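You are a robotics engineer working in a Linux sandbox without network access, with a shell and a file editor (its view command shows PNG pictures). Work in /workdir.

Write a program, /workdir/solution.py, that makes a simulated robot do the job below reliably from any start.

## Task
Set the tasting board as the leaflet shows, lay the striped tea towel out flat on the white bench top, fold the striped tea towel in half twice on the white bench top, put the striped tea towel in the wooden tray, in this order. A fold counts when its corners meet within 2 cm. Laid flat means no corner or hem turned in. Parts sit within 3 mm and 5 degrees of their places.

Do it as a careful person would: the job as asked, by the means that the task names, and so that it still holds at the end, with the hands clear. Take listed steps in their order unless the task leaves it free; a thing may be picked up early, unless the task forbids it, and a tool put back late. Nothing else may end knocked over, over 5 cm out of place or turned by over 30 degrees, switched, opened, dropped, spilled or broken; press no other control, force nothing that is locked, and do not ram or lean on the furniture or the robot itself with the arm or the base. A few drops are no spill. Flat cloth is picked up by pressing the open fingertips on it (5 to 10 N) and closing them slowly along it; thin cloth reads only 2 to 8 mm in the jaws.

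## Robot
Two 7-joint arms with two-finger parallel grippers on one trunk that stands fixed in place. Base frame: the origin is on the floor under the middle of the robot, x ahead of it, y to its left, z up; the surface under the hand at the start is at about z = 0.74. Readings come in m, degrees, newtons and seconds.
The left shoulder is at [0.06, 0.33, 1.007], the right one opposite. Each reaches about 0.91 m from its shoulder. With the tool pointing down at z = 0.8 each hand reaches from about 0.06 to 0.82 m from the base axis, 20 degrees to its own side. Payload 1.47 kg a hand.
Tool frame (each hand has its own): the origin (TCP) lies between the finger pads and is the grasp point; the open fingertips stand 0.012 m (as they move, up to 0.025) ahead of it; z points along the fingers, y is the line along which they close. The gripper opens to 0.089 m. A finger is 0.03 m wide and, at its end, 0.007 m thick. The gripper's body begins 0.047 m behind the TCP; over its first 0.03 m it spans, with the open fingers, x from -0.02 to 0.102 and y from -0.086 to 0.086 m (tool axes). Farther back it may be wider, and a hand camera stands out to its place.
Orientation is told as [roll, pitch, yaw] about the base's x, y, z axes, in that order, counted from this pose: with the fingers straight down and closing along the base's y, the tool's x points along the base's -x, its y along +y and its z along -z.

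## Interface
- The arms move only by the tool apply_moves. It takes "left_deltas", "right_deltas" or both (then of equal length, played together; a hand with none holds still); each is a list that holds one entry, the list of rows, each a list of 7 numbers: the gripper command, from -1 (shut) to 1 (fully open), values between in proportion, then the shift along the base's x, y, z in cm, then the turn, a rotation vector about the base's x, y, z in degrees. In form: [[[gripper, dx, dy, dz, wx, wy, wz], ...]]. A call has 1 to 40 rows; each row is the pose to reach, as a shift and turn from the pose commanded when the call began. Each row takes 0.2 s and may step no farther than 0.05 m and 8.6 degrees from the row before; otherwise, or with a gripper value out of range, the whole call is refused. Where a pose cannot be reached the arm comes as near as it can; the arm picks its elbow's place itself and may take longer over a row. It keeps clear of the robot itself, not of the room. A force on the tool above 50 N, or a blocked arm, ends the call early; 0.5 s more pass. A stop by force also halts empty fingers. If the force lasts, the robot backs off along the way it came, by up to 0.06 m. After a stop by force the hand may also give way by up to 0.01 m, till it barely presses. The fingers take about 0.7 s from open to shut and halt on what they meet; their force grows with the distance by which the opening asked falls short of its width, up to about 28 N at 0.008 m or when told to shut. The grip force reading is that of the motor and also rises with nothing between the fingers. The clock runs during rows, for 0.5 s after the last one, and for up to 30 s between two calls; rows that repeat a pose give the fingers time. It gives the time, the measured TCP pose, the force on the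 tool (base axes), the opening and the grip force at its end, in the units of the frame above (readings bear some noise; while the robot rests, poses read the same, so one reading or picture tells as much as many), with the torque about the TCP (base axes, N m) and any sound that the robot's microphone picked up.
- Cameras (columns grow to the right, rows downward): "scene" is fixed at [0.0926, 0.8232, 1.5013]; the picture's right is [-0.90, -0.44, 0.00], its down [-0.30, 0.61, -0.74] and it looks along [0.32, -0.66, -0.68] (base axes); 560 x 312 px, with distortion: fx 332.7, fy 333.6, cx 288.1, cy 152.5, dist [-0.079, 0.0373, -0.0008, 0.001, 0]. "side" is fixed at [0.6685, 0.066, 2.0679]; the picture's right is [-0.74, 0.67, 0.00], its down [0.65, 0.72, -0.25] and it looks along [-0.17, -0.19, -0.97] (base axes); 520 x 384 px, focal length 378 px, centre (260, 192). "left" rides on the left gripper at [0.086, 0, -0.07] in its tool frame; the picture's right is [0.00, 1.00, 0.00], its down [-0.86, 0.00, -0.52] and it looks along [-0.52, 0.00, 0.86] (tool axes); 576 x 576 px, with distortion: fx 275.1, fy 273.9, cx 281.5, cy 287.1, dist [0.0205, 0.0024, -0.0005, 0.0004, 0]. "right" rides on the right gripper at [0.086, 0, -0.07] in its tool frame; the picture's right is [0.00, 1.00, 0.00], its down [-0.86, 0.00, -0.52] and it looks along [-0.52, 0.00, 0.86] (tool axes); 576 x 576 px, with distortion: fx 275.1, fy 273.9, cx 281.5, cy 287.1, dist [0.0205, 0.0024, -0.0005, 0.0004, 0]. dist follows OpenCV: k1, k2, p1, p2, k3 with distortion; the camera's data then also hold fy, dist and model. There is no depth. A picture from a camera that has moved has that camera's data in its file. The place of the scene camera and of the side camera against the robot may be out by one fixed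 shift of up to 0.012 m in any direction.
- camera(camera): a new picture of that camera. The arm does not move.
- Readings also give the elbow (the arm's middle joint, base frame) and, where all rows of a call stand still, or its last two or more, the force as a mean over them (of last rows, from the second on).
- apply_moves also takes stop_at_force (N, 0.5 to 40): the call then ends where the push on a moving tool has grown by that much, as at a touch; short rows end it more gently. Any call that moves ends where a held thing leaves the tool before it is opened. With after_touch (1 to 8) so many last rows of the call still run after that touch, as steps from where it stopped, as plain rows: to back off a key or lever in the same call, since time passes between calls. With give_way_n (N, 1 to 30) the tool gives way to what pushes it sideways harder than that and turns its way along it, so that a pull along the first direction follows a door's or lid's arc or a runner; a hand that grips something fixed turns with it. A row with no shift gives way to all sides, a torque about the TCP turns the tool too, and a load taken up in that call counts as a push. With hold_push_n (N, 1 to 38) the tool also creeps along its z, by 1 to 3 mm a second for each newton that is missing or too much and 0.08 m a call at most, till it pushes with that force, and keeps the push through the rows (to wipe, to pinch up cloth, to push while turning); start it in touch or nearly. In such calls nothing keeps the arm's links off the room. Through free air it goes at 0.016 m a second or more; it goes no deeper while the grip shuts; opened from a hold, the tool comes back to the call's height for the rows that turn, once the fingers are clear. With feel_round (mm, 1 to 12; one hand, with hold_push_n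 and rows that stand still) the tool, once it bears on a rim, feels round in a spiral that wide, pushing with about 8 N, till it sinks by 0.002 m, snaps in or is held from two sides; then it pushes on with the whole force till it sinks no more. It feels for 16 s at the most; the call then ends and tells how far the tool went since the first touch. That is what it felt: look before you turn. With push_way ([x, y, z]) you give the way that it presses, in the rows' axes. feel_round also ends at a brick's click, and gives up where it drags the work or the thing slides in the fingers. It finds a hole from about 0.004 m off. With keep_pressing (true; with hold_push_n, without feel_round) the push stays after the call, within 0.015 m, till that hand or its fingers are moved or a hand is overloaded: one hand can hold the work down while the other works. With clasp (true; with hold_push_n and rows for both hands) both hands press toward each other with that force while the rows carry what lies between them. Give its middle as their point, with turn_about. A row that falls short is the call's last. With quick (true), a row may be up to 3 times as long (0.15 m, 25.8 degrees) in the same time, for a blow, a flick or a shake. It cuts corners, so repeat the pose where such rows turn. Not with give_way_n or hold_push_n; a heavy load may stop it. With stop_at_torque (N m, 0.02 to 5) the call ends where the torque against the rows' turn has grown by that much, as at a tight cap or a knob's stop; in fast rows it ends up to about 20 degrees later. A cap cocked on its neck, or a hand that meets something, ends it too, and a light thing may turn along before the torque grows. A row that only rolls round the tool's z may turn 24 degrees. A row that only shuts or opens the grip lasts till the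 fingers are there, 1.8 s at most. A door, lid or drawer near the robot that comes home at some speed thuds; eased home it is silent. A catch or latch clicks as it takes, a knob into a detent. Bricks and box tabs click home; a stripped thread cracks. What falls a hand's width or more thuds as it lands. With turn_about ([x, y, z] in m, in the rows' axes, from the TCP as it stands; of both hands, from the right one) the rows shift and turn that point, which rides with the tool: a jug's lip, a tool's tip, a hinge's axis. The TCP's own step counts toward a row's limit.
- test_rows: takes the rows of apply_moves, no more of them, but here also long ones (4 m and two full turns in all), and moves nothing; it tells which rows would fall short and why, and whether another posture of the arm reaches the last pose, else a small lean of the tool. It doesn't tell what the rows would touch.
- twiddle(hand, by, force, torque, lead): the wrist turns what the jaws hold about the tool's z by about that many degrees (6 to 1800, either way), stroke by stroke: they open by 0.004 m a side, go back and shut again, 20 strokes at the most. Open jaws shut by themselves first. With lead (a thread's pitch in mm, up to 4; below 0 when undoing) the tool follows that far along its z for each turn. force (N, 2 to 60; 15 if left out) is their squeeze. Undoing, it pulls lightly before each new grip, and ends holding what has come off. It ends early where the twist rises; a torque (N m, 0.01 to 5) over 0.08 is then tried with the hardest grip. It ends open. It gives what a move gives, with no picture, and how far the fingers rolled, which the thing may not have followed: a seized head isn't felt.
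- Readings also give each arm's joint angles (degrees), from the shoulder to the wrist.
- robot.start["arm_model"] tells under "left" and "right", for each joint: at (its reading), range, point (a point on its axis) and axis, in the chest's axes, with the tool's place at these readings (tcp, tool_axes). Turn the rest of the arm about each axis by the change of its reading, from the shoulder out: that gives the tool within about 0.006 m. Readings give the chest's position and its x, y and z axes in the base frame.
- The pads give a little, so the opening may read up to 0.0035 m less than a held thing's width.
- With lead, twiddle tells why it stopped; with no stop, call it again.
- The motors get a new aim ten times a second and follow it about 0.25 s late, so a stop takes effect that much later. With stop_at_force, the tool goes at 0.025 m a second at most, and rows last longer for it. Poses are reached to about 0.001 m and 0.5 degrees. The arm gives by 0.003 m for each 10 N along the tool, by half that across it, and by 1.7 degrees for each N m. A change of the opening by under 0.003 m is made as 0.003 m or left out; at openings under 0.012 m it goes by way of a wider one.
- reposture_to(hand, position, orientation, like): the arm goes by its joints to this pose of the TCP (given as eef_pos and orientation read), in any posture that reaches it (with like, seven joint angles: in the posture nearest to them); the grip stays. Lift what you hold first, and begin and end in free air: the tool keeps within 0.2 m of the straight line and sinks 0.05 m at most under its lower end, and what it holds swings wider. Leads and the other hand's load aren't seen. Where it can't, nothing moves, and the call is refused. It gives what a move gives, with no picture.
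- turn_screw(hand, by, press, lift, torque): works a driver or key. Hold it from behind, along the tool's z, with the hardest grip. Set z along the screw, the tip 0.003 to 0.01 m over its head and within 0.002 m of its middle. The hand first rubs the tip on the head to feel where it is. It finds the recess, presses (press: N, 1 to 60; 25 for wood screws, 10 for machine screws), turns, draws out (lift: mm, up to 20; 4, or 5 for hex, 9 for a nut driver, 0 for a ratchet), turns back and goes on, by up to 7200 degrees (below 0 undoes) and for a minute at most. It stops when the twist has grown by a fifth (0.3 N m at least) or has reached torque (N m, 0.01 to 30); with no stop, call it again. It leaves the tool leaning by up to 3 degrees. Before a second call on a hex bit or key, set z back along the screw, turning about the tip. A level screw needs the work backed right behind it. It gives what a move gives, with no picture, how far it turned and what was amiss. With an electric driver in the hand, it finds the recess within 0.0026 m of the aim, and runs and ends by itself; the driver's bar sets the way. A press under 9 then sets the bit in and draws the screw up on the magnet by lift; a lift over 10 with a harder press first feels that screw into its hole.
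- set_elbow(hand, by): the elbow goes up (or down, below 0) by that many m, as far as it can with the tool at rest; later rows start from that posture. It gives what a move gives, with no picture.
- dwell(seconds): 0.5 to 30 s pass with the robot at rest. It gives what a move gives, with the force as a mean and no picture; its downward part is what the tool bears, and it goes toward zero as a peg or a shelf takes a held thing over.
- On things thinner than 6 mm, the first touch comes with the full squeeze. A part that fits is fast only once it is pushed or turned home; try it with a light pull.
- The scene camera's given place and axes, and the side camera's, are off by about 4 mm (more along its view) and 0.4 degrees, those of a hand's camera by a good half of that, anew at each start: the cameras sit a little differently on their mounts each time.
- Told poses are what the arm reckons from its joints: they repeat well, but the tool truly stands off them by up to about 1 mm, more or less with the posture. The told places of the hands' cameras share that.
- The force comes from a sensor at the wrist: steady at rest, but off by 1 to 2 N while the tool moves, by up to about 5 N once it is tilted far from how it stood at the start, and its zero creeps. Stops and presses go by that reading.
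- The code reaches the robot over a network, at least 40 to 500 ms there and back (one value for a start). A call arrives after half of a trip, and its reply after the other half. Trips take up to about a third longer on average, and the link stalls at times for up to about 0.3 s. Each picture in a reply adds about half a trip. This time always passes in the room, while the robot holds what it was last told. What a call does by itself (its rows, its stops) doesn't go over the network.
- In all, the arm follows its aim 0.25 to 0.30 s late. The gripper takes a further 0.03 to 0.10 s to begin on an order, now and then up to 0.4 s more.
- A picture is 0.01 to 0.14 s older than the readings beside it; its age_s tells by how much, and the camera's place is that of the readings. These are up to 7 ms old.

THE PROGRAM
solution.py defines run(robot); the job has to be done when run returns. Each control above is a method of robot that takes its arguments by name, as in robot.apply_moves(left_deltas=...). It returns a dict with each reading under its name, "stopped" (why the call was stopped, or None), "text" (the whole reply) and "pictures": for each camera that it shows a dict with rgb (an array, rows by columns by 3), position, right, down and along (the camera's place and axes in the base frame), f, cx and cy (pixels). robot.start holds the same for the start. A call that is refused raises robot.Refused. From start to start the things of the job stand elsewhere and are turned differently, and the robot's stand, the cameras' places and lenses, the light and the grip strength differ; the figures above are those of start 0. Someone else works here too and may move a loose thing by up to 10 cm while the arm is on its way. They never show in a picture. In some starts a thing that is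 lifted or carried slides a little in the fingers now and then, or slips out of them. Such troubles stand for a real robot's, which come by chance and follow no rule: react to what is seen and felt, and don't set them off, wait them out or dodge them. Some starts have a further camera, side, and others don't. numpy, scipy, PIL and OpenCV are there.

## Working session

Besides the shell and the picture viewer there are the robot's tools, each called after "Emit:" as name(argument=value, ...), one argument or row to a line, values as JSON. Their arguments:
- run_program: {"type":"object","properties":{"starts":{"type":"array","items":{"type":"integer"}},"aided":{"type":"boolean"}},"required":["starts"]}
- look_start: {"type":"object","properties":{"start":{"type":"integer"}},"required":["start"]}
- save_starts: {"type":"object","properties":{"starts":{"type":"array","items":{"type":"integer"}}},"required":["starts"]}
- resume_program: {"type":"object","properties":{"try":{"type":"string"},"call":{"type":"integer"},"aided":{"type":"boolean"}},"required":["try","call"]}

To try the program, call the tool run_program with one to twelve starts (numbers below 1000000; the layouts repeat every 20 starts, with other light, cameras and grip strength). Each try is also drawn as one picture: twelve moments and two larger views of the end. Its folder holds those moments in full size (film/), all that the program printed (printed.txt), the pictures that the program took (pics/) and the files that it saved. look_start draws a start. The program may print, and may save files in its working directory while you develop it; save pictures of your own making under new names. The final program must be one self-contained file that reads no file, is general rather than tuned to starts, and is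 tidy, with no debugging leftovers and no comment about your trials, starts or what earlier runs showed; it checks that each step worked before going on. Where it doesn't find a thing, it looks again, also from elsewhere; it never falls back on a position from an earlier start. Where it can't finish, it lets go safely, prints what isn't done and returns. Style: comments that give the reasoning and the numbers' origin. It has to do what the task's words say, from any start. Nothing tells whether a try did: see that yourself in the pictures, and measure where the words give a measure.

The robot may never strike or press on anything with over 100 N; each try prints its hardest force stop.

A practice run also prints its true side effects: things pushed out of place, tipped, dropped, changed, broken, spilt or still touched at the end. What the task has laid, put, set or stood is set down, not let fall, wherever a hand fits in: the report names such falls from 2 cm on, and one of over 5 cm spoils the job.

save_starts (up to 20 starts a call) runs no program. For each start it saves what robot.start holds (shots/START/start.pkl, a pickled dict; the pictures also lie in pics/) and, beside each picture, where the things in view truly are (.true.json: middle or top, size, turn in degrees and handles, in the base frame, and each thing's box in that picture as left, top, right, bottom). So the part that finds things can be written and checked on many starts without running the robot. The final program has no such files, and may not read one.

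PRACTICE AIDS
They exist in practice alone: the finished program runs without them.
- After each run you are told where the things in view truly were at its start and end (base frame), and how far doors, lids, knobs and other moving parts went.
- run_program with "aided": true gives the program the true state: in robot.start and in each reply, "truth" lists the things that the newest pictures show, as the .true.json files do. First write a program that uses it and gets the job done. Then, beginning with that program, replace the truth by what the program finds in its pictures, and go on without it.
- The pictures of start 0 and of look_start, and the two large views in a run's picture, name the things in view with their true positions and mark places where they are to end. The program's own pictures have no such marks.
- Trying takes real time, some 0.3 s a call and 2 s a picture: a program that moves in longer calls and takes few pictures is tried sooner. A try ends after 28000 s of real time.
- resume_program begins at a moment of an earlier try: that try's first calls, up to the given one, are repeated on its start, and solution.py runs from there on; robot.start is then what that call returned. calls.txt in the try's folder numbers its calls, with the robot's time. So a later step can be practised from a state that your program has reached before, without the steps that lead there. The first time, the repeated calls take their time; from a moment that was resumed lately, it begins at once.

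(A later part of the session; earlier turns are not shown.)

```bash
cd /workdir; cat src/35_bench.py src/50_towel_see.py; cat dev/draw.py; cat mk.sh dev/bb.sh dev/rb.sh
```

```text
class Part:
    def __init__(self, kind, xy, foot_z):
        self.kind, self.xy, self.foot_z = kind, xy, foot_z

    @property
    def block(self):
        return Block(self.xy, self.foot_z + self.kind.height, radius=0.0295)


class Bench:
    """Where things stand, as last seen, and the looks that keep it up to date."""

    def __init__(self, arms):
        self.arms = arms
        self.tray = self.board = self.edge = self.leaflet = None
        self.parts = []

    def blocks(self, without=None):
        known = [self.tray, self.board, *(self.leaflet or [])]
        return [b for b in known if b] + [p.block for p in self.parts if p is not without]

    def clearance(self, points, without=None):
        return min([b.clearance(points) for b in self.blocks(without)], default=1.0)

    def rise(self, hands, z=CLEAR_Z):
        """Lifts these hands straight up, if they are lower than z."""
        low = {h: in_reach(h, self.arms.pose[h].but(z=z)) for h in hands
               if self.arms.pose[h].z < z - 0.005}
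        if low:
            self.arms.move(low)

    def travel(self, poses, rest=0):
        """Takes empty hands to these poses, over everything that stands on the bench."""
        self.rise(poses)
        for z in np.arange(CLEAR_Z, 1.09, 0.035):
            ways = {h: [in_reach(h, p.but(z=max(p.z, z))) for p in (self.arms.pose[h], goal)]
                    for h, goal in poses.items()}
            if all(self.clearance(hand_points(a.toward(b, t))) > 0.01
                   for a, b in ways.values() for t in np.linspace(0.1, 0.9, 9)):
                break
        self.arms.move({h: way + [in_reach(h, poses[h])] for h, way in ways.items()}, rest=rest)

    def look_at(self, hand, xy, z, yaw):
        """A picture with xy some 12 degrees off straight down, mid-way in the free field."""
        ahead = CAMERA_OUT - 0.21 * (z + CAMERA_UP - BENCH_Z)
        self.travel({hand: Pose(xy + ahead * direction(yaw), z, yaw)}, rest=2)
        return self.arms.picture(hand)

    def survey(self):
        # Both cameras turn inward: that is the short way round from the start, at a height
        # above the leaflet.
        self.arms.move({h: in_reach(h, p.but(z=1.08, gap=FULL_GAP)) for h, p in self.arms.pose.items()})
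        self.travel({"left": Pose((0.43, 0.12), 1.08, 90), "right": Pose((0.43, -0.42), 1.08, 270)}, 2)
        self.find_tray(self.arms.picture("right"))
        for count, pic in enumerate(self.left_views()):
            if count and self.board and self.edge and self.leaflet and self.all_parts_seen():
                break
        if not (self.board and self.edge):
            raise Failed("the board or the bench's edge was not found")
        # With no leaflet in sight, nothing behind the board counts as free.
        self.leaflet = self.leaflet or [Block(self.board.xy + (0.29, 0.0), 1.0, (0.3, 0.6))]

    def left_views(self):
        """Pictures of the left part of the bench from ever new places, each taken in."""
        for xy, z, yaw in (((0.43, 0.12), 1.08, 90), ((0.43, 0.36), 1.08, 90), ((0.55, 0.25), 1.06, 30),
                           ((0.42, -0.05), 1.04, 90), ((0.35, 0.2), 1.0, 180), ((0.35, 0.42), 1.0, 180),
                           ((0.58, 0.4), 1.03, 180), ((0.56, 0.12), 1.03, 180)):
            self.travel({"left": Pose(xy, z, yaw)}, rest=2)
            pic = self.arms.picture("left")
            self.board = find_board(pic) or self.board
            self.edge = self.edge or find_front_edge(pic, self.tray)
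            if self.board:
                self.leaflet = self.leaflet or find_leaflet(pic, self.board)
            if self.leaflet:
                self.note_parts(pic)
            yield pic

    def find_tray(self, pic):
        for y in (-0.55, -0.35, -0.6, -0.45):
            tray, whole = find_tray(pic)
            if whole:
                self.tray = tray
                return
            pic = self.look_at("right", tray.xy if tray else np.array([0.45, y]), 1.08,
                               self.arms.pose["right"].yaw)
        raise Failed("the tray was not found")

    def note_parts(self, pic, centre=None, reach=0.45):
        """Takes in the loose parts that this picture shows."""
        for kind in (BOWL, CUP, LID):
            for xy in find_rings(pic, kind, BENCH_Z, centre, reach):
                # The leaflet has prints of all parts: whatever is seen through it is not there.
                sight = np.linspace(pic["position"], (*xy, BENCH_Z + kind.rim), 30)
                if self.board.beside(xy) > 0.01 and all(b.clearance(sight) > 0 for b in self.leaflet):
                    self.note(Part(kind, xy, BENCH_Z))

    def note(self, part):
        """A part replaces whatever was thought to stand in its place."""
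        self.parts = [p for p in self.parts
                      if dist(p.xy, part.xy) > 0.04 or p.foot_z + 0.03 < part.foot_z] + [part]

    def all_parts_seen(self):
        kinds = [p.kind for p in self.parts]
        return CUP in kinds and LID in kinds and kinds.count(BOWL) >= 3


# ---------------------------------------------------------------------------- seeing the towel

# The towel, measured lying flat: the stripes run along its length; each edge band is blue.
TOWEL_LENGTH, TOWEL_WIDTH = 0.395, 0.294
STRIPE_PERIOD, WHITE_STRIPE, EDGE_BANDS = 0.038, 0.0125, (0.026, 0.016)


def is_blue(colour):
    """Lit folds still have twice as much blue as red; the bluest shadows have 1.3 times."""
    return (colour[..., 2] > 1.6 * colour[..., 0]) & (colour[..., 2] > 0.25)


def stripe_edge(plan, xy, way):
    """The place, moved along this way onto the edge of a stripe if one is within 6 mm."""
    steps = np.arange(-0.006, 0.0061, 0.001)
    spots = xy + np.outer(steps, way)[:, None] + np.outer(np.arange(-0.01, 0.011, 0.002), left_of(way))
    change = np.diff(is_blue(plan.sample(plan.colour, spots)).mean(1))
    return xy + way * (change @ (steps[1:] - 0.0005) / change.sum() if abs(change.sum()) > 0.7 else 0.0)


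class Tip:
    """A point that sticks out of the towel's outline.

    match is near 1 where the stripes round it are those of a corner lying open; side and
    hem are then the ways in which the long edge and the short one run from it.
    """

    def __init__(self, xy, inward, match, side=None, hem=None):
        self.xy, self.inward, self.match, self.side, self.hem = xy, inward, match, side, hem
        self.is_open = match > 0.75

    def ends_hem_at(self, xy, least):
        """Whether this corner's short hem runs to that place, and is at least so long."""
        return least < dist(self.xy, xy) < 0.31 and self.hem @ unit(xy - self.xy) > 0.9


class TowelView:
    """The towel's blue stripes and outline in a plan of the bench."""

    def __init__(self, plan):
        self.plan = plan
        blue = plan.opened(is_blue(plan.colour) & plan.seen, 0.003)
        blobs = plan.outlines(plan.closed(blue, 0.031))   # bridges the white stripes
        self.found = bool(blobs) and area_of(blobs[0]) > 0.002
        if self.found:
            self.outline = blobs[0]
            self.mask = plan.filled(self.outline)
            self.blue = blue & self.mask
            self.area = area_of(self.outline)
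            self.centre = plan.xy[self.mask].mean(0)
            self.whole = plan.shows_all(self.outline)

    def rectangle(self):
        """The rectangle that most of the outline lies on; its yaw is that of its shorter side."""
        def block(p):
            return Block(p[:2], BENCH_Z, p[2:4], np.degrees(p[4]))

        first = Block.round_outline(self.outline, BENCH_Z)
        fit = least_squares(lambda p: block(p).beside(self.outline) / 0.0015,
                            [*first.xy, *(first.size - 0.002), np.radians(first.yaw)],
                            x_scale=0.002, loss="cauchy")
        return block(fit.x)

    def quadrangle(self):
        """Where lines along the four sides meet: near right, far right, far left, near left."""
        shape = self.rectangle()
        corners = np.array(sorted(shape.corners, key=lambda c: heading(c - shape.xy)))
        sides = []
        for start, end in zip(corners, np.roll(corners, -1, 0)):
            way = unit(end - start)
            along, aside = ((self.outline - start) @ np.column_stack([way, left_of(way)])).T
            near = (abs(aside) < 0.015) & (along > 0.02) & (along < dist(start, end) - 0.02)
            # White stripes end at a hem unseen, which dents it: the outer part is what counts.
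            fit = np.zeros(2)
            for _ in range(2):
                if near.any() and np.ptp(along[near]) > 0.08:
                    fit = np.polyfit(along[near], aside[near], 1)
                near &= aside < np.polyval(fit, along) + 0.0005
            normal = left_of(way) - fit[0] * way
            sides.append((normal, normal @ start + fit[1]))
        return np.array([np.linalg.solve([a[0], b[0]], [a[1], b[1]])
                         for a, b in zip(sides[-1:] + sides, sides)])

    @property
    def is_spread(self):
        """Whether the towel lies mostly open, with its length along x."""
        return self.area > 0.8 * TOWEL_LENGTH * TOWEL_WIDTH and abs(self.rectangle().axes[1, 0]) > 0.85

    def drawn_in(self):
        """How far the corners of the spread towel fall short, then its sides, then its size."""
        corners = self.quadrangle()
        ends = np.roll(corners, -1, 0)
        sides = self.gap_to(np.linspace(corners, ends, 9)[1:-1].reshape(-1, 2))
        size = np.linalg.norm(ends - corners, axis=1).reshape(2, 2).mean(0)
        return np.array([*self.gap_to(corners), sides.max(), *((TOWEL_LENGTH, TOWEL_WIDTH) - size)])

    def gap_to(self, places):
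        """How far each place is from the outline."""
        return np.linalg.norm(self.outline - np.asarray(places)[:, None], axis=2).min(1)

    def tips(self):
        """The outline's convex points, each tried against the pattern of a corner."""
        line, reach = self.outline, int(0.024 / self.plan.cell)
        chord = (np.roll(line, reach, 0) + np.roll(line, -reach, 0)) / 2
        jut = np.linalg.norm(chord - line, axis=1) * self.plan.sample(self.mask, chord)
        tips = []
        for i in np.argsort(-jut):
            if jut[i] < 0.0075:
                break
            if all(dist(line[i], t.xy) > 0.022 for t in tips):
                tips.append(self._as_corner(line[i], unit(chord[i] - line[i])))
        return tips

    def _as_corner(self, xy, inward):
        # A patch of 45 by 62 mm from the corner on takes in the edge band, the first white
        # stripe and part of the next blue one; a 10 mm margin round it has to be bare bench.
        u, v = (a.ravel() for a in np.meshgrid(np.arange(-0.0085, 0.045, 0.003),
                                               np.arange(-0.0085, 0.062, 0.003)))
        shifts = np.stack(np.meshgrid(*[np.arange(-0.004, 0.0041, 0.002)] * 2), -1).reshape(-1, 2)
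        best = Tip(xy, inward, 0.0)
        for band in EDGE_BANDS:
            inside = (u > 0) & (v > 0)
            stripe = inside & ((v < band) | ((v - band) % STRIPE_PERIOD > WHITE_STRIPE))
            parts = (stripe, inside & ~stripe, (u < 0) & (v > 0), v < 0)
            for side in (1, -1):
                for turn in np.arange(-28.0, 29.0, 4.0):
                    along = direction(heading(inward) - 45 * side + turn)
                    across = side * left_of(along)
                    patch = np.outer(u, along) + np.outer(v, across)
                    right = self.plan.sample(self.blue, xy + shifts[:, None] + patch) == stripe
                    score = np.prod([right[:, part].mean(1) for part in parts], axis=0)
                    k = np.argmax(score)
                    if score[k] > best.match:
                        best = Tip(xy + shifts[k], unit(along + across), score[k], along, across)
        return best if best.match > 0.5 else Tip(xy, inward, best.match)
def draw_view(V,tips=(),C=None,extra=(),txt=''):
    P=V.plan; o=np.clip(P.colour*190,0,255).astype(np.uint8)[...,::-1].copy(); o[~P.seen]//=2
    o=np.ascontiguousarray(o[::-1,::-1]); H,W=o.shape[:2]
    px=lambda q:(int(W-1-(q[1]-P.low[1])/P.cell),int(H-1-(q[0]-P.low[0])/P.cell))
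    for t in tips:
        cv2.line(o,px(t.xy),px(t.xy+0.015*t.inward),(0,255,0),2); cv2.putText(o,f'{100*t.match:.0f}',px(t.xy-0.022*t.inward+[-.006,.012]),0,0.6,(0,110,0) if not t.is_open else (200,0,200),2)
    if C is not None:
        for k,c in enumerate(C): cv2.circle(o,px(c),4,(0,0,255),-1); cv2.putText(o,str(k),px(c),0,0.7,(0,0,255),2)
    for q in extra: cv2.circle(o,px(q),10,(255,255,255),2)
    o=o[130:-130,70:-70].copy(); cv2.putText(o,txt,(3,o.shape[0]-8),0,0.8,(0,0,255),2)
    return o
def tw(W):
    t=truth({'truth':W.arms.robot.truth},'striped tea towel'); return t[0] if t else None
def tsum(W):
    t=tw(W)
    if not t: return ''
    C=np.array(t['own_corners']); S=[dist(C[i,:2],C[j,:2]) for i,j in ((0,1),(2,3),(1,2),(3,0),(0,2),(1,3))]
    return f"open {t['lies_open']} top {t['top_z']} d{[int(round(1e3*x)) for x in S]} z{[int(round(1e3*z-740)) for z in C[:,2]]}".replace(', ',' ')
_K=[0]
def dlook(W,V):
    if not V.found: return log("LOOK nothing")
    _K[0]+=1; t=tw(W)
    cv2.imwrite(f'o{_K[0]:02d}.jpg',draw_view(V,V.tips() if V.found and V.area<0.1 else (),t and t['own_corners'],txt=str(t and t['lies_open'])))
    log('LOOK',_K[0],'call',W.arms.robot.n,tsum(W),'area',V.area,'' if V.whole else 'NOT WHOLE')
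def dwhich(W,*spots):
    t=tw(W)
    if t:
        C=np.array(t['own_corners'])[:,:2]
        log('   is',*[f'c{np.argmin(np.linalg.norm(C-s,axis=1))}@{1e3*np.linalg.norm(C-s,axis=1).min():.0f}' for s in spots])
def dcorners(W,corners):
    t=tw(W)
    if t:
        C=np.array(t['own_corners'])[:,:2]
        log('   corner errors',*[tuple(int(round(1e3*v)) for v in c-C[np.argmin(np.linalg.norm(C-c,axis=1))]) for c in corners])
def dhang(W):
    t=tw(W)
    if t:
        C=np.array(t['own_corners']); m=C.mean(0)
        log('   corners',np.round(m,3),*[str(tuple(int(round(1e3*v)) for v in c-m)).replace(' ','') for c in C])
def save_bench(B):
    _pickle.dump((B.tray.__dict__,B.board.__dict__,B.edge,[b.__dict__ for b in B.leaflet],[(p.kind.name,p.xy,p.foot_z) for p in B.parts],B.arms.mount),open('bench.pkl','wb'))
def load_bench(B,data):
    import base64
    tray,board,B.edge,leaf,parts,B.arms.mount=_pickle.loads(base64.b64decode(data))
    blk=lambda d:Block(d['xy'],d['top'],d['size'],d['yaw'],d['radius'])
    B.tray,B.board,B.leaflet=blk(tray),blk(board),[blk(d) for d in leaf]
    B.parts=[Part({k.name:k for k in (CUP,LID,BOWL)}[n],xy,z) for n,xy,z in parts]
PAR={}
def snap(A,name,hs=('right',)):
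    for h in hs:
        p=A.picture(h); cv2.imwrite(f'z{name}{h[0]}.jpg',p['rgb'][200:480,130:440,::-1])
def report(W,v,name):
    t=tw(W); C=np.array(t['own_corners']) if t else np.zeros((4,3))
    D=lambda i,j:int(round(1e3*dist(C[i],C[j])))
    log('RES',name,'pairs',D(0,3),D(1,2),'all',max(D(i,j) for i in range(4) for j in range(4)),'fit',np.round(1e3*v.rectangle().size),'box',np.round(1e3*Block.round_outline(v.outline,0).size)); dhang(W)
def big(A,name,hand='left'):
    p=A.picture(hand); cv2.imwrite(f'z{name}{hand[0]}.jpg',cv2.resize(p['rgb'][270:420,170:400,::-1],None,fx=2,fy=2,interpolation=cv2.INTER_CUBIC))
def frame(W,o,u,v):
    R=np.array([[*u,0],[*v,0],[0,0,1]]).T
    def rel(name):
        t=tw(W)
        if not t: return
        C=np.array(t['own_corners']); c=np.append(C[:,:2].mean(0) if o is None else o,0.74)
        log('LOOK',name,*[str(tuple(int(round(x)) for x in 1e3*(q-c)@R)).replace(' ','') for q in C])
    return rel

def wide(A,name,hand='left'):
    p=A.picture(hand); cv2.imwrite(f'z{name}{hand[0]}.jpg',cv2.resize(p['rgb'][190:420,130:440,::-1],None,fx=1.6,fy=1.6,interpolation=cv2.INTER_CUBIC))
def closeup(W,v,name):
    c=max(v.rectangle().corners,key=lambda c:c[0]-0.3*c[1]*(name=='c2'))
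    W.bench.travel({'right':Pose(c+(-0.03,0),0.83,180)},rest=2); p=W.arms.picture('right'); cv2.imwrite(f'z{name}.jpg',p['rgb'][100:420,130:440,::-1])
#!/bin/bash
cd /workdir; cat src/[1-8]*.py dev/dbg.py "$@" > solution.py; python3 -m py_compile solution.py
#!/bin/bash
# bb.sh RUN -> dev/_bench.py
echo "BENCH_DATA='$(base64 -w0 /workdir/runs/$1/bench.pkl)'" > /workdir/dev/_bench.py
#!/bin/bash
# rb.sh RUN -> dev/_bench.py with bench and mount
cd /workdir; dev/bb.sh $1
python3 - $1 >> dev/_bench.py <<'P'
import sys,re
l=[l for l in open('/workdir/runs/'+sys.argv[1]+'/log.txt') if l.startswith('mount')][-1]
print('MOUNT=',[float(x) for x in re.findall(r'-?\d+\.\d*',l)])
P
```

```bash
cd /workdir; cat src/40_board.py
```

```text
# ---------------------------------------------------------------------------- the tasting board

# The leaflet: the cup into the large recess, the lid onto it, a bowl into each small recess.
# width: where the fingers take the part; grip_z: the TCP's height over its foot, which puts
# the pads on the cup's wall, the lid's knob and the bowl's rim; seat: the circle that takes
# it, whose own foot is at seat_z; foot_z: where the part's foot comes to rest, as felt.
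Step = namedtuple("Step", "kind width grip_z seat seat_z foot_z")
SET_CUP = Step(CUP, 0.057, 0.058, LARGE_RECESS, BOARD_Z, BOARD_Z - 0.007)
SET_LID = Step(LID, 0.016, 0.043, CUP_MOUTH, SET_CUP.foot_z, SET_CUP.foot_z + 0.049)
SET_BOWL = Step(BOWL, 0.056, 0.044, SMALL_RECESS, BOARD_Z, BOARD_Z - 0.006)
# A seat has 1 mm of play, and the board may shift by 2 mm as a part slides in. A part that
# rides on the seat's edge is 6 mm too high as well, which the slanting view adds 3 mm for.
IN_PLACE = 0.0033
HOME = 0.0022   # a seated part bears within 1 mm of its height; on the edge it is 3 to 6 mm above


class BoardSetter:
    """Sets the parts on the board with the left hand, on whose side they stand."""

    def __init__(self, bench):
        self.bench, self.arms = bench, bench.arms
        self.seats = {}       # the free ones, by their kind
        self.placed = []
        self.taken_at = []    # the poses at which parts have left the bench

    def run(self):
        self.calibrate()
        for step in (SET_CUP, SET_LID, SET_BOWL, SET_BOWL, SET_BOWL):
            self.set_part(step)

    @property
    def hand(self):
        return self.arms.pose["left"]

    def go(self, *poses, **options):
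        return self.arms.move({"left": list(poses)}, **options)

    def look_at_board(self, turn, z):
        old = self.bench.board
        pic = self.bench.look_at("left", old.xy, z, mid_yaw("left", old.xy) + turn)
        self.bench.board = find_board(pic) or old
        return pic

    def on_board(self, pic, kind, foot_z):
        board = self.bench.board
        return [xy for xy in find_rings(pic, kind, foot_z, board.xy, 0.2) if board.beside(xy) < 0.01]

    def calibrate(self):
        """Sees the four recesses from four sides and two heights, to learn the camera's mount."""
        views = []
        for turn, z in 2 * ((-120, 1.0), (-40, 0.89), (40, 1.0), (120, 0.89), (80, 0.95), (0, 0.92)):
            pic = self.look_at_board(turn, z)
            large = self.on_board(pic, LARGE_RECESS, BOARD_Z)[:1]
            small = self.on_board(pic, SMALL_RECESS, BOARD_Z)[:3]
            if len(large + small) == 4:
                middle = np.mean(large + small, 0)
                small.sort(key=lambda xy: (heading(xy - middle) - heading(large[0] - middle)) % 360)
                spots = np.array(large + small)
                if views and np.abs(spots - views[-1][1]).max() > 0.018:   # the board was moved
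                    views = []
                views.append((pic, spots))
            if len(views) == 4:
                self.arms.mount["left"], spots = fit_mount(views, BOARD_Z)
                self.seats = {LARGE_RECESS: [spots[0]], SMALL_RECESS: list(spots[1:])}
                log('mount',self.arms.mount['left'])
                return
        raise Failed("the board's recesses were not found")

    def set_part(self, step):
        for _ in range(12):
            part = self.choose(step)
            if self.take(step, part):
                if part.foot_z > BENCH_Z:
                    self.put_back(step)   # it stood askew; the flat bench rights it
                elif self.put(step):
                    return
            self.review(step)
        raise Failed(f"the {step.kind.name} is not in its place")

    def review(self, step):
        """After a mishap: looks where the board, its parts and its free seats are now."""
        for turn in (0, 70, -70, 130, -130):
            before = self.bench.board.xy
            pic = self.look_at_board(turn, 0.98)
            if dist(before, self.bench.board.xy) > 0.015:
                for part in self.placed:
                    guess = part.xy + self.bench.board.xy - before
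                    part.xy = min(self.on_board(pic, part.kind, part.foot_z) or [guess],
                                  key=lambda xy: dist(xy, guess))
            self.bench.parts = [p for p in self.bench.parts if p.foot_z == BENCH_Z] + self.placed
            self.bench.note_parts(pic)
            strays = [xy for xy in self.on_board(pic, step.kind, step.foot_z + 0.003)
                      if all(p.kind is not step.kind or dist(p.xy, xy) > 0.02 for p in self.placed)]
            for xy in strays:
                self.bench.note(Part(step.kind, xy, step.foot_z + 0.003))
            self.seats[step.seat] = self.on_board(pic, step.seat, step.seat_z)
            if strays or self.seats[step.seat]:
                return

    def choose(self, step):
        """The part of this kind nearest to the board, which clears the way for the rest."""
        if not self.bench.all_parts_seen():
            for pic in self.bench.left_views():
                if self.bench.all_parts_seen() or self.right_bowl(pic):
                    break
        parts = [p for p in self.bench.parts if p.kind is step.kind and p not in self.placed]
        if not parts:
            raise Failed(f"no {step.kind.name} was found")
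        return min(parts, key=lambda p: dist(p.xy, self.bench.board.xy))

    def right_bowl(self, pic):
        """Stands up a bowl that this picture shows on its side. True if there was one."""
        for patch in green_patches(pic):
            if patch[0] > self.bench.edge and self.bench.clearance(np.array([[*patch, BENCH_Z]])) > 0.015:
                for turn in (0, 80, -80, 145, -145):
                    self.bench.travel({"left": Pose(patch, 0.9, mid_yaw("left", patch) + turn)}, 2)
                    found = find_tipped_bowl(self.arms.picture("left"), patch)
                    if found:
                        return self.stand_up(*found)
        return False

    def stand_up(self, rim, way):
        """Takes a tipped bowl across its rim, and leans the hand over till the bowl is upright."""
        step, best = SET_BOWL, (-0.004, None, None)
        for yaw in (wind("left", rim, heading(way) + flip) for flip in (0, 180)):
            for lean in (30, 20, 40, 10, 50):
                grasp = Pose(rim, TIPPED_RIM_Z + 0.004, yaw, -lean * way, step.width + 0.022)
                upright = grasp.but(z=BENCH_Z + step.grip_z, lean=(TIPPED_DEGREES - lean) * way, gap=0.0)
                points = np.vstack([hand_points(grasp), hand_points(upright.but(gap=grasp.gap))])
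                room = min(self.bench.clearance(points), points[:, 2].min() - BENCH_Z, 0.005)
                if (room > best[0] and abs(yaw - mid_yaw("left", rim)) < 150
                        and all(NEAREST < stretch("left", p) < FARTHEST for p in (grasp, upright))):
                    best = (room, grasp, upright)
        _, grasp, upright = best
        log('STAND UP',rim,heading(way),grasp and (grasp.yaw,grasp.lean))
        if grasp is None:
            raise Failed("the hand cannot get at a tipped bowl")
        if self.grasp(step, grasp):
            self.go(grasp.but(z=upright.z + 0.012, gap=0.0), upright.but(z=upright.z + 0.015),
                    step=0.01, turn=5.0)
            self.lower(upright)
            self.let_go(step, Part(BOWL, rim, BENCH_Z)); near(self.arms,BOWL,rim)
        return True

    def grasp_pose(self, step, part):
        """The grasp with most room round the hand; it leans only about the line of closing."""
        best = (-np.inf, None)
        for yaw in mid_yaw("left", part.xy) + np.arange(-135.0, 136.0, 15.0):
            for pitch in (0, 8, -8, 16, -16, 24, -24):
                pose = Pose(part.xy, part.foot_z + step.grip_z, yaw, pitch * direction(yaw),
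                            step.width + 0.018)
                if all(NEAREST < stretch("left", pose.but(z=pose.z + up)) < FARTHEST for up in (0, 0.06)):
                    room = min(self.bench.clearance(hand_points(pose), part), 0.02)
                    score = room - 0.0006 * abs(pitch) - 0.00001 * abs(yaw - self.hand.yaw)
                    if room > -0.004 and score > best[0]:
                        best = (score, pose)
        if best[1] is None:
            raise Failed(f"the hand cannot get at the {step.kind.name}")
        return best[1]

    def see_again(self, part):
        """Corrects the part's place from a new picture, or forgets the part if it isn't there."""
        pic = self.arms.picture("left")
        self.bench.parts = [p for p in self.bench.parts if p is not part]
        found = find_rings(pic, part.kind, part.foot_z, part.xy, 0.05)
        self.bench.note_parts(pic, part.xy, 0.17)
        if found:
            part.xy = found[0]
            self.bench.note(part)
        return bool(found)

    def grasp(self, step, pose):
        """Goes down round the part and shuts the fingers. True if they hold its width."""
        above = pose.but(z=pose.z + 0.04)
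        if dist(self.hand.pos, above.pos) > 0.03:
            self.bench.travel({"left": above})
        self.go(above, rest=1)
        if self.go(pose, step=0.008, stop_at_force=4):
            self.arms.grip({"left": 0.0})
            if abs(self.arms.gap("left") - step.width) < 0.005:
                return True
            self.arms.grip({"left": pose.gap})
        self.go(above)
        log('MISSED',step.kind.name)
        return False

    def take(self, step, part):
        """Grips the part; one on the bench is first seen once more from just above."""
        pose = self.grasp_pose(step, part)
        for _ in range(3 if part.foot_z == BENCH_Z else 0):
            self.bench.travel({"left": pose.but(z=pose.z + 0.05, gap=FULL_GAP)}, rest=2)
            if not self.see_again(part):
                return False
            if dist(part.xy, pose.xy) < 0.012:
                # Seen from here, a rim's rounded lip reads 0.7 mm too far from the camera.
                pose = pose.but(xy=part.xy - 0.0007 * direction(pose.yaw))
                break
            pose = self.grasp_pose(step, part)
        if part.foot_z == BENCH_Z:
            self.taken_at.append(pose)
        self.bench.parts.remove(part)
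        return self.grasp(step, pose)

    def load(self, step, pose):
        """Points on the hand and on the part in it."""
        rim = [(*(pose.xy + 0.03 * way), pose.z - step.grip_z + up)
               for way in AROUND[::6] for up in (0.0, step.kind.rim)]
        return np.vstack([hand_points(pose.but(gap=step.width)), rim])

    def lowest(self, step, pose):
        """The pose, raised till hand and part clear everything by 11 mm."""
        for z in np.arange(pose.z, 1.0, 0.005):
            if self.bench.clearance(self.load(step, pose.but(z=z))) > 0.011:
                break
        return pose.but(z=z)

    def carry(self, step, goal):
        """Carries the part low, round things rather than over them, so that a slip is no fall."""
        start = self.hand
        floor = BENCH_Z + step.grip_z + 0.008
        pitch = start.lean @ direction(start.yaw)
        count = int(max(dist(start.xy, goal.xy) / 0.02, abs(start.yaw - goal.yaw) / 7.0)) + 2
        routes = []
        for bow in (0.0, 0.05, -0.05, 0.1, -0.1):
            route = []
            for t in np.linspace(0.0, 1.0, count):
                pose = start.toward(goal, t)
                aside = bow * np.sin(np.pi * t) * left_of(unit(goal.xy - start.xy))
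                route.append(self.lowest(step, Pose(pose.xy + aside, floor, pose.yaw,
                                                    pitch * direction(pose.yaw), 0.0)))
            if bow == 0.0 or all(p.xy[0] > self.bench.edge + 0.04
                                 and NEAREST < stretch("left", p) < FARTHEST for p in route):
                routes.append((np.mean([p.z for p in route]) + 0.05 * abs(bow), route))
        route = min(routes, key=lambda r: r[0])[1]
        heights = np.array([p.z for p in route[:-1]] + [goal.z])
        route = [p.but(z=heights[max(i - 1, 0):i + 2].max()) for i, p in enumerate(route)]
        self.go(*route, goal, step=0.016, turn=6.0, rest=2)
        if abs(self.arms.gap("left") - step.width) < 0.008:
            return True
        log('LOST',self.arms.gap('left'))
        self.arms.grip({"left": step.width + 0.014})
        return False

    def lower(self, pose):
        """Lowers the part till it bears. Gives how far above the pose that is."""
        self.go(pose.but(z=self.hand.z), step=0.02, rest=1)
        if self.go(pose.but(z=min(pose.z + 0.009, self.hand.z)), step=0.005, stop_at_force=3):
            self.go(pose.but(z=pose.z - 0.01), step=0.0015, stop_at_force=3)
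        log('touch',self.hand.z-pose.z)
        return self.hand.z - pose.z

    def feel_in(self, pose):
        """Lowers the part into its seat, which has 1 mm of play. Gives how high it stays."""
        first = self.lower(pose)
        if HOME < first < 0.009:   # on the seat's edge, unless it has sunk in the fingers
            for way in AROUND[::12]:
                self.go(self.hand.but(z=pose.z + first + 0.009))
                if self.lower(pose.but(xy=pose.xy + 0.0016 * way)) < HOME:
                    break
        return self.hand.z - pose.z

    def let_go(self, step, part):
        """Opens and draws back to where the camera sees the part. True if it does."""
        self.arms.grip({"left": step.width + 0.014})
        z = part.foot_z + step.grip_z
        self.go(self.hand.but(z=z + 0.045), self.hand.but(z=z + 0.055, gap=FULL_GAP), step=0.02, rest=2)
        return self.see_again(part)

    def put_back(self, step, sunk=0.0):
        """Stands the held part where some part has stood, but well in from the bench's edge."""
        held = step._replace(grip_z=step.grip_z + sunk)
        pitch = self.hand.lean @ direction(self.hand.yaw)
        poses = [Pose((max(p.xy[0], self.bench.edge + 0.06), p.xy[1] + aside), BENCH_Z + held.grip_z,
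                      p.yaw, pitch * direction(p.yaw), 0.0)
                 for p in self.taken_at for aside in (0.0, 0.03, 0.06)]
        pose = max(poses, key=lambda p: min(self.bench.clearance(self.load(held, p)), 0.02)
                   - 0.02 * dist(p.xy, self.hand.xy) - (not NEAREST < stretch("left", p) < FARTHEST))
        self.go(self.lowest(held, self.hand), step=0.01)
        if self.carry(held, self.lowest(held, pose.but(z=pose.z + 0.012))):
            self.lower(pose)
            self.let_go(step, Part(step.kind, pose.xy, BENCH_Z))

    def seat_poses(self, step, seat, shunned):
        """Poses to set the part down from and to see the seat from, past the part; not at the shunned yaws."""
        pitch = self.hand.lean @ direction(self.hand.yaw)
        z = step.foot_z + step.grip_z
        best = (-np.inf, None, None)
        for yaw in mid_yaw("left", seat) + np.arange(-135.0, 136.0, 7.5):
            down = Pose(seat, z, yaw, pitch * direction(yaw), 0.0)
            view = self.lowest(step, down.but(xy=seat + (step.seat.edge + 0.02) * direction(yaw),
                                              z=z + 0.03))
            if NEAREST < stretch("left", down) and stretch("left", view) < FARTHEST:
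                points = hand_points(down.but(gap=step.width + 0.014))
                room = min(self.bench.clearance(points[points[:, 2] > BOARD_Z + 0.005]), 0.012)
                score = (room - 0.08 * (view.z - z) - 0.00001 * abs(yaw - self.hand.yaw)
                         - 0.008 * sum(abs(wrap(yaw - other)) < 50 for other in shunned))
                best = max(best, (score, down, view), key=lambda b: b[0])
        if best[1] is None:
            raise Failed("the board is out of reach")
        return best[1:]

    def put(self, step):
        """Sets the held part on a seat, the farthest first. True if it is seen to sit there."""
        seats = self.seats[step.seat]
        if not seats:
            return self.put_back(step)
        seat = max(seats, key=lambda s: dist(s, self.hand.xy))
        found, shunned = [], []
        while not found and len(shunned) < 3:   # from some sides, the light hides a seat's edge
            down, view = self.seat_poses(step, seat, shunned)
            if not self.carry(step, view):
                return False
            found = find_rings({**self.arms.picture("left"), "gap": FULL_GAP}, step.seat, step.seat_z, seat, 0.04)
            shunned.append(view.yaw)
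        if not found or dist(found[0], seat) > 0.012:
            log('PUT BACK',found)
            return self.put_back(step)
        # Two measures that agree are better than one; if they don't, the board has shifted.
        spot = (found[0] + seat) / 2 if dist(found[0], seat) < 0.002 else found[0]
        too_high = self.feel_in(down.but(xy=spot))
        if too_high > HOME:
            log('TOO HIGH'); near(self.arms,step.kind,self.hand.xy)
            return self.put_back(step, too_high)
        part = Part(step.kind, spot, step.foot_z)
        ok=self.let_go(step, part); log('PUT',step.kind.name,ok,part.xy-spot,'seat moved',found[0]-seat); near(self.arms,step.kind,self.hand.xy)
        if not ok or dist(part.xy, spot) > IN_PLACE:
            return False
        self.placed.append(part)
        self.seats[step.seat] = [s for s in seats if s is not seat]
        if step is SET_CUP:
            self.seats[CUP_MOUTH] = [spot]
        return True
```

```bash
cd /workdir; cat src/20_camera.py src/30_room.py; ls runs | tail -5; grep -h LOOK runs/087*/log.txt runs/088*/log.txt | cut -c1-250
```

```text
# ---------------------------------------------------------------------------- pictures

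def project(pic, points):
    """Pixels of base-frame points (OpenCV's lens model); NaN behind the camera."""
    d = np.asarray(points, float) - pic["position"]
    depth = d @ pic["along"]
    depth = np.where(depth > 1e-3, depth, np.nan)
    x, y = (d @ pic["right"]) / depth, (d @ pic["down"]) / depth
    if pic.get("dist") is not None:
        k1, k2, p1, p2, k3 = pic["dist"]
        r2 = x * x + y * y
        gain = 1 + r2 * (k1 + r2 * (k2 + r2 * k3))
        x, y = (x * gain + 2 * p1 * x * y + p2 * (r2 + 2 * x * x),
                y * gain + p1 * (r2 + 2 * y * y) + 2 * p2 * x * y)
    return np.stack([pic["cx"] + pic["f"] * x, pic["cy"] + pic.get("fy", pic["f"]) * y], -1)


def camera_axes(pic):
    return np.column_stack([pic["right"], pic["down"], pic["along"]])


def remounted(pic, mount):
    """The picture with its camera shifted (m) and turned (rad) by mount, in its own axes."""
    right, down, along = (camera_axes(pic) @ Rotation.from_rotvec(mount[3:]).as_matrix()).T
    return {**pic, "position": pic["position"] + camera_axes(pic) @ mount[:3],
            "right": right, "down": down, "along": along}


def fit_mount(views, z):
    """How the camera sits on its mount, and where some spots at height z truly are.

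    Each view is a picture and where it puts the spots; the right mount makes the views agree.
    """
    def places(mount):
        for pic, spots in views:
            true = remounted(pic, mount)
            rays = np.column_stack([spots, np.full(len(spots), z)]) - pic["position"]
            rays = rays @ camera_axes(pic) @ camera_axes(true).T
            yield true["position"][:2] + rays[:, :2] * (z - true["position"][2]) / rays[:, 2:]

    def disagreement(mount):
        seen = np.array(list(places(mount)))
        # Spots are good to 0.4 mm; the mount is said to be off by 2.5 mm and 0.25 degrees.
        return np.concatenate([(seen - seen.mean(0)).ravel() / 0.0004,
                               mount[:3] / 0.0025, mount[3:] / np.radians(0.25)])

    mount = least_squares(disagreement, np.zeros(6), x_scale=0.002, loss="soft_l1").x
    return mount, np.mean(list(places(mount)), 0)


def unobstructed(pic, uv):
    """Pixels of a hand camera that its fingers, what they hold and the gripper leave free."""
    u, v = uv[..., 0], uv[..., 1]
    if pic["gap"] > 0.08:
        free = (v < 330) | ((u > 192) & (u < 374) & (v < 495))
    else:
        free = v < 296
    return free & (u > 1) & (u < 574) & (v > 1)


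class Plan:
    """A hand camera's picture redrawn as seen from straight above, true to scale at height z.

    Rows run along x and columns along y. The colours are divided by the bench top's, which
    takes out the light and the colour cast.
    """

    def __init__(self, pic, z, centre=None, reach=0.45, cell=0.001):
        if centre is None:
            centre = pic["position"][:2] + 0.12 * unit(pic["along"][:2])
        self.pic, self.z, self.cell = pic, z, cell
        self.low = np.asarray(centre, float) - reach
        xs, ys = (np.arange(a, a + 2 * r, cell) for a, r in zip(self.low, np.broadcast_to(reach, 2)))
        self.xy = np.stack(np.meshgrid(xs, ys, indexing="ij"), -1)
        uv = project(pic, np.dstack([self.xy, np.full(self.xy.shape[:2], z)]))
        uv = np.nan_to_num(uv, nan=-9.0).astype(np.float32)
        self.seen = unobstructed(pic, uv)
        self.colour = cv2.remap(balanced(pic), uv[..., 0], uv[..., 1], cv2.INTER_LINEAR,
                                borderMode=cv2.BORDER_REPLICATE)

    def sample(self, image, xy):
        """The image's values at base-frame places, from the nearest cell."""
        index = np.rint((np.asarray(xy) - self.low) / self.cell).astype(int)
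        return image[np.clip(index[..., 0], 0, image.shape[0] - 1),
                     np.clip(index[..., 1], 0, image.shape[1] - 1)]

    def disc(self, diameter):
        size = 2 * int(diameter / self.cell / 2) + 1
        return cv2.getStructuringElement(cv2.MORPH_ELLIPSE, (size, size))

    def closed(self, mask, diameter):
        return cv2.morphologyEx(mask.astype(np.uint8), cv2.MORPH_CLOSE, self.disc(diameter)) > 0

    def opened(self, mask, diameter):
        return cv2.morphologyEx(mask.astype(np.uint8), cv2.MORPH_OPEN, self.disc(diameter)) > 0

    def outlines(self, mask):
        """Each blob's outline in base-frame metres, the largest blob first."""
        found, _ = cv2.findContours(mask.astype(np.uint8), cv2.RETR_EXTERNAL, cv2.CHAIN_APPROX_NONE)
        found = sorted(found, key=cv2.contourArea, reverse=True)
        return [self.low + self.cell * c[:, 0, ::-1] for c in found]

    def filled(self, outline):
        mask = np.zeros(self.seen.shape, np.uint8)
        cells = np.rint((outline - self.low) / self.cell).astype(np.int32)[:, ::-1]
        return cv2.fillPoly(mask, [np.ascontiguousarray(cells)], 1) > 0

    def shows_all(self, outline):
        """Whether the picture shows some 5 mm all round this outline."""
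        round_it = outline[:, None] + 0.005 * np.array([[1, 0], [-1, 0], [0, 1], [0, -1]])
        inside = (round_it > self.low).all() and (round_it < self.xy[-1, -1]).all()
        return bool(inside and self.sample(self.seen, round_it).all())


def balanced(pic):
    """The picture divided by the bench top's colour: the commonest bright, nearly grey one."""
    if "balanced" not in pic:
        rgb = pic["rgb"].astype(np.float32) + 1.0
        pixels = rgb[:296:3, ::3].reshape(-1, 3)
        tint = pixels[:, 2] / pixels[:, 0]
        grey = pixels[(tint > 0.62) & (tint < 1.25)]
        grey = grey if len(grey) > 500 else pixels
        bright = grey[grey.sum(1) >= np.percentile(grey.sum(1), 55)]
        pic["balanced"] = rgb / np.median(bright, axis=0)
    return pic["balanced"]


def area_of(outline):
    return cv2.contourArea(outline.astype(np.float32))


# ---------------------------------------------------------------------------- the bench

BENCH_Z = 0.74
CLEAR_Z = 0.87                     # a TCP this high has its fingers above the lidded cup
CAMERA_OUT, CAMERA_UP = 0.086, 0.07
# Sizes as the hand cameras measure them.
BOARD_SIDE, BOARD_Z = 0.149, BENCH_Z + 0.018
TRAY_SIZE, TRAY_FLOOR_Z, TRAY_RIM_Z, TRAY_WALL = (0.225, 0.28), BENCH_Z + 0.005, BENCH_Z + 0.025, 0.008


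class Block:
    """An upright obstacle: a rectangle, grown by a radius, up to a height."""

    def __init__(self, xy, top, size=(0.0, 0.0), yaw=0.0, radius=0.0):
        self.xy, self.size = np.array(xy, float), np.array(size, float)
        self.top, self.yaw, self.radius = top, yaw, radius

    @classmethod
    def round_outline(cls, outline, top):
        """The smallest block round an outline; its yaw is that of its shorter side."""
        xy, size, yaw = cv2.minAreaRect((1000 * outline).astype(np.float32))
        yaw += 90.0 if size[0] > size[1] else 0.0
        return cls(np.array(xy) / 1000, top, np.sort(size) / 1000, (yaw + 90.0) % 180.0 - 90.0)

    @property
    def axes(self):
        return np.array([direction(self.yaw), direction(self.yaw + 90.0)])

    @property
    def corners(self):
        return self.xy + (np.array([(-1, -1), (1, -1), (1, 1), (-1, 1)]) * self.size / 2) @ self.axes

    def beside(self, xy):
        """Level distance of places from the block; below zero inside it."""
        out = np.abs((np.asarray(xy)[..., :2] - self.xy) @ self.axes.T) - self.size / 2
        return (np.linalg.norm(np.maximum(out, 0), axis=-1) + np.minimum(out.max(-1), 0)
                - self.radius)

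    def clearance(self, points):
        return np.maximum(self.beside(points), points[..., 2] - self.top).min()


def dark_wood(plan):
    red, _, blue = np.moveaxis(plan.colour, -1, 0)
    return plan.opened((red < 0.62) & (blue < 0.42) & (red > 1.15 * blue) & plan.seen, 0.004)


def find_board(pic):
    plan = Plan(pic, BOARD_Z, cell=0.0015)
    for outline in plan.outlines(dark_wood(plan))[:4]:
        block = Block.round_outline(outline, BOARD_Z)
        # A slanting view adds up to 18 mm of the board's side to its top.
        if (np.abs(block.size - BOARD_SIDE - 0.006) < 0.014).all() and plan.shows_all(outline):
            return block
    return None


def find_tray(pic):
    """The tray, and whether all of it shows."""
    plan = Plan(pic, TRAY_RIM_Z, cell=0.0015)
    red, green, blue = np.moveaxis(plan.colour, -1, 0)
    wood = plan.opened((red > 1.6 * blue) & (green > 1.3 * blue) & (red > 0.3) & plan.seen, 0.005)
    for outline in plan.outlines(plan.closed(wood, 0.01))[:4]:
        block = Block.round_outline(cv2.convexHull(outline.astype(np.float32))[:, 0], TRAY_RIM_Z)
        if plan.shows_all(outline):
            if (np.abs(block.size - TRAY_SIZE) < 0.02).all():
                return block, True
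        elif area_of(outline) > 0.015 and (block.size < np.add(TRAY_SIZE, 0.03)).all():
            return block, False
    return None, False


def find_front_edge(pic, tray):
    """The x of the bench's front edge: the first long colour step from the tray toward the robot."""
    near = tray.corners[:, 0].min()
    plan = Plan(pic, BENCH_Z, (near - 0.09, tray.xy[1] + 0.55), (0.09, 0.35), cell=0.002)
    step = np.abs(np.log(plan.colour[3:] / plan.colour[:-3])).sum(2)
    seen = plan.seen[3:] & plan.seen[:-3]
    steps = np.array([np.median(s[ok]) if ok.sum() > 100 else 0.0 for s, ok in zip(step, seen)])
    clear = np.flatnonzero(steps > 0.25)   # the edge makes 0.4 or more, a row of parts up to 0.15
    return plan.xy[clear[-1], 0, 0] + 0.001 if len(clear) else None


def find_leaflet(pic, board):
    """The leaning card behind the board as four steps, told by its prints of the board."""
    plan = Plan(pic, BENCH_Z, board.xy + (0.28, 0.0), (0.17, 0.3), cell=0.002)
    prints = [o for o in plan.outlines(dark_wood(plan))
              if 0.001 < area_of(o) < 0.03 and board.beside(o).min() > 0.02]
    if not prints:
        return None
    # The card has a blank margin round its prints, is 0.42 wide, 0.265 high and 0.19 deep.
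    front, right = np.vstack(prints).min(0) - (0.035, 0.04)
    return [Block((front + back + 0.15, right + 0.25), BENCH_Z + up, (0.3, 0.5))
            for back, up in ((0.0, 0.06), (0.04, 0.13), (0.09, 0.19), (0.13, 0.27))]


# ---------------------------------------------------------------------------- round things

# edge: radius of the sharpest circle in a picture, at height rim over the thing's foot;
# outward: whether the picture gets brighter (or, if green, greener) outward across it.
Kind = namedtuple("Kind", "name edge rim outward green height")
CUP = Kind("brewing cup", 0.0254, 0.056, 1, False, 0.056)
CUP_MOUTH = Kind("cup's mouth", 0.029, 0.055, -1, False, 0.056)   # its outer edge, over dark wood
LID = Kind("lid", 0.0295, 0.009, -1, False, 0.029)
BOWL = Kind("bowl", 0.0248, 0.038, 1, True, 0.038)
LARGE_RECESS = Kind("large recess", 0.025, 0.0, 1, False, 0.0)
SMALL_RECESS = Kind("small recess", 0.0171, 0.0, 1, False, 0.0)


def channel(colour, green):
    if green:
        return 3 * np.log(colour[..., 1] / np.sqrt(colour[..., 0] * colour[..., 2]))
    return np.log(colour.sum(-1))


def pixel_size(pic, xy, z):
    return dist(pic["position"], (*xy, z)) / pic["f"]


def fit_ring(pic, kind, xy, z):
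    """Middle and radius of the kind's edge near xy, and the share of the circle that fits."""
    steps = np.arange(-0.004, 0.0041, 0.00025)
    radius, scatter = kind.edge, max(0.0004, 0.0001 + 0.35 * pixel_size(pic, xy, z))
    for _ in range(3):
        places = xy + AROUND[:, None] * (radius + steps)[:, None]
        uv = project(pic, np.dstack([places, np.full(places.shape[:2], z)]))
        uv = np.nan_to_num(uv, nan=-9.0).astype(np.float32)
        profiles = channel(cv2.remap(balanced(pic), uv[..., 0], uv[..., 1], cv2.INTER_LINEAR,
                                     borderMode=cv2.BORDER_REPLICATE), kind.green)
        slope = kind.outward * cv2.GaussianBlur(np.gradient(profiles, axis=1), (9, 3), 1.5)
        weight = np.maximum(slope - 0.6 * slope.max(1, keepdims=True), 0) + 1e-9
        out = weight @ steps / weight.sum(1)
        clear = slope.max(1) > 0.004
        if clear.sum() < 18:
            return xy, radius, 0.0
        design = np.column_stack([AROUND, np.ones(len(AROUND))])[clear]
        fit = least_squares(lambda p: (design @ p - out[clear]) / scatter, np.zeros(3),
                            x_scale=0.001, loss="cauchy")
        xy, radius = xy + fit.x[:2], radius + fit.x[2]
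    return xy, radius, np.sum(np.abs(fit.fun) < 2.0) / len(AROUND)


def looks_like(plan, kind, xy):
    """Tells the kinds apart by their colours on circles inside and outside the edge."""
    def colour(out):
        return np.median(plan.sample(plan.colour, xy + AROUND * (kind.edge + out)), 0)

    inside, outside = colour(-0.004), colour(0.0015)
    if kind is BOWL:      # a green rim
        return channel(outside, True) > 0.15 and inside.mean() > 0.25
    if kind is CUP:       # a white rim round a shaded hollow
        return channel(outside, True) < 0.1 and 0.2 < inside.mean() < 0.87 * outside.mean() > 0.5
    if kind is LID:       # a white disc with no hollow
        return colour(-0.009).mean() > max(0.6, 0.8 * colour(-0.002).mean(), 1.06 * colour(0.003).mean())
    if kind is CUP_MOUTH:
        return inside.mean() > outside.mean()
    return inside.mean() < 0.88 * outside.mean() < 0.55 and outside[0] > 1.1 * outside[2]   # wood


def find_rings(pic, kind, foot_z, centre=None, reach=0.45):
    """The middles of all things of this kind that stand at foot_z, the clearest first."""
    plan = Plan(pic, foot_z + kind.rim, centre, reach)
    image = cv2.GaussianBlur(channel(plan.colour, kind.green), (0, 0), 0.8)
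    gx, gy = np.gradient(image)
    # Only the way of each slope counts, once it is clearly above the grain (2 % a mm).
    scale = kind.outward * plan.seen / (np.hypot(gx, gy) + 0.02)
    half = int(kind.edge / plan.cell) + 3
    kx, ky = np.mgrid[-half:half + 1, -half:half + 1].astype(np.float32)
    band = np.exp(-0.5 * (np.hypot(kx, ky) - kind.edge / plan.cell) ** 2 / 0.5)
    band /= band.sum() * kind.edge / plan.cell
    score = (cv2.filter2D((gx * scale).astype(np.float32), -1, kx * band)
             + cv2.filter2D((gy * scale).astype(np.float32), -1, ky * band))
    peaks = (score > 0.3) & (score == cv2.dilate(score, np.ones((31, 31), np.uint8)))
    # Chance marks make up two thirds of a circle at most; less will do where one is expected.
    expected = reach < 0.06
    found, enough = [], 0.5 if expected else 0.67
    for xy in plan.xy[peaks][np.argsort(-score[peaks])][:10]:
        xy, radius, share = fit_ring(pic, kind, xy, plan.z)
        # Blur draws an edge in by up to a pixel, a colour edge by up to two.
        slack = 0.0006 + (2.0 if kind.green else 0.8) * pixel_size(pic, xy, plan.z)
        if (share > enough and abs(radius - kind.edge) < slack
                and (expected and share > 0.8 or looks_like(plan, kind, xy))
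                and all(dist(xy, other) > 0.02 for other in found)):
            found.append(xy)
    return found


# A bowl on its side rests on its foot and its belly.
TIPPED_DEGREES, TIPPED_RIM_Z = 60.0, BENCH_Z + 0.0325


def green_patches(pic):
    plan = Plan(pic, BENCH_Z + 0.025, cell=0.0015)
    green = plan.opened((channel(plan.colour, True) > 0.2) & plan.seen, 0.01)
    return [o.mean(0) for o in plan.outlines(green) if area_of(o) > 0.0006]


def find_tipped_bowl(pic, patch):
    """The middle of the rim of a bowl on its side, and the level way in which it opens."""
    fits = []
    for way in AROUND[::2]:
        # Turning the camera about the supposed rim makes that rim a level ring.
        rim = np.append(patch + 0.018 * way, TIPPED_RIM_Z)
        turn = Rotation.from_rotvec([*(-TIPPED_DEGREES * left_of(way)), 0.0], degrees=True)
        eye = turn.apply(pic["position"] - rim)
        if unit(eye)[2] > 0.5:
            turned = {**pic, "position": rim + eye, "balanced": balanced(pic),
                      **{k: turn.apply(pic[k]) for k in ("right", "down", "along")}}
            for xy in find_rings(turned, BOWL, rim[2] - BOWL.rim, rim[:2], 0.05)[:1]:
                sight = turn.inv().apply(np.append(xy, rim[2]) - turned["position"])
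                xy_true = (pic["position"] + sight * (rim - pic["position"])[2] / sight[2])[:2]
                fits.append((fit_ring(turned, BOWL, xy, rim[2])[2], xy_true, way))
    share, xy, way = max(fits, key=lambda f: f[0], default=(0.0, None, None))
    return (xy, way) if share > 0.7 else None
086_start2
086_start4
087_start2
088_start2
089_start18
LOOK 1 call 2 open 0.51 top 0.752 d[297 295 4 5 300 292] z[1 1 3 3] area 0.05685 
LOOK before (-153,-2,1) (145,0,1) (147,4,3) (-148,-3,3)
LOOK press l g0.0537 F11.7 cop -29,-8 lean -0.1 z0.7652 r g0.0531 F12.1 cop 19,-1 lean 0.3 z0.764
LOOK level l g0.0537 F15.1 cop -8,-7 lean -0.5 z0.7652 r g0.0531 F13.8 cop 10,-0 lean 0.6 z0.7639
LOOK level l g0.0537 F15.6 cop -9,-5 lean -0.5 z0.7652 r g0.0531 F14.4 cop 4,0 lean 0.7 z0.7638
LOOK level l g0.0537 F15.1 cop -4,-8 lean -0.8 z0.7649 r g0.0531 F14.5 cop 4,2 lean 0.7 z0.7638
LOOK s0 l g0.0369 F16.2 cop -1,-7 lean -0.5 z0.7676 r g0.0375 F14.3 cop -12,-1 lean 0.7 z0.7661
LOOK s0 (-139,1,1) (141,2,1) (143,5,3) (-134,1,3)
LOOK s1 l g0.0225 F15.3 cop 3,-8 lean -0.2 z0.7684 r g0.0225 F15.2 cop -6,-1 lean 0.4 z0.7671
LOOK s1 (-131,2,1) (136,2,1) (139,5,3) (-126,2,3)
LOOK s2 l g0.0084 F2.5 cop -27,-10 lean -1.7 z0.7702 r g0.0039 F0.8 cop 9,-1 lean 1.2 z0.7676
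LOOK s2 (-133,1,1) (130,1,1) (132,4,3) (-127,1,3)
LOOK up (-8,-2,31) (10,-5,31) (4,6,40) (-12,-1,41)
LOOK hanging (-5,1,7) (13,4,10) (4,-7,21) (-12,1,16)
LOOK off (5,3,9) (8,5,13) (-1,-7,11) (-12,-1,8)
LOOK 2 call 39 open 0.28 top 0.761 d[3 12 15 18 12 21] z[9 13 11 8] area 0.02823 
LOOK 1 call 2 open 0.51 top 0.752 d[297 295 4 5 300 292] z[1 1 3 3] area 0.05679 
LOOK before (-153,-2,1) (145,0,1) (147,4,3) (-148,-3,3)
LOOK press l g0.0537 F11.4 cop -26,-16 lean 0.0 z0.7653 r g0.0531 F11.4 cop 11,1 lean 0.1 z0.7641
LOOK level l g0.0537 F14.8 cop -7,-8 lean -0.6 z0.7652 r g0.0531 F14.4 cop 6,2 lean 0.3 z0.764
LOOK level l g0.0537 F15.2 cop -7,-7 lean -0.6 z0.7652 r g0.0537 F15.1 cop 7,-1 lean 0.5 z0.764
LOOK s0 l g0.0384 F15.8 cop 3,-12 lean -0.4 z0.7672 r g0.0384 F14.8 cop -4,1 lean 0.2 z0.7661
LOOK s0 (-141,2,1) (141,2,1) (143,4,3) (-135,1,3)
LOOK s1 l g0.0195 F3.3 cop -16,-23 lean -1.1 z0.7689 r g0.0192 F2.9 cop 2,10 lean 0.7 z0.7679
LOOK s1 (-135,0,1) (130,2,1) (133,5,3) (-130,-2,3)
LOOK s2 l g0.0075 F3.5 cop -20,-11 lean -1.2 z0.7706 r g0.0039 F2.7 cop 11,2 lean 0.7 z0.7673
LOOK s2 (-134,1,1) (130,2,1) (132,4,3) (-125,1,3)
LOOK up (-4,-2,29) (14,-5,33) (10,5,38) (-11,-3,42)
LOOK hanging (-6,1,9) (12,3,13) (7,-5,21) (-12,1,19)
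LOOK off (6,3,5) (6,3,8) (-1,-4,7) (-11,-3,4)
LOOK 2 call 39 open 0.27 top 0.76 d[0 11 10 18 10 18] z[5 8 7 4] area 0.02803 
```

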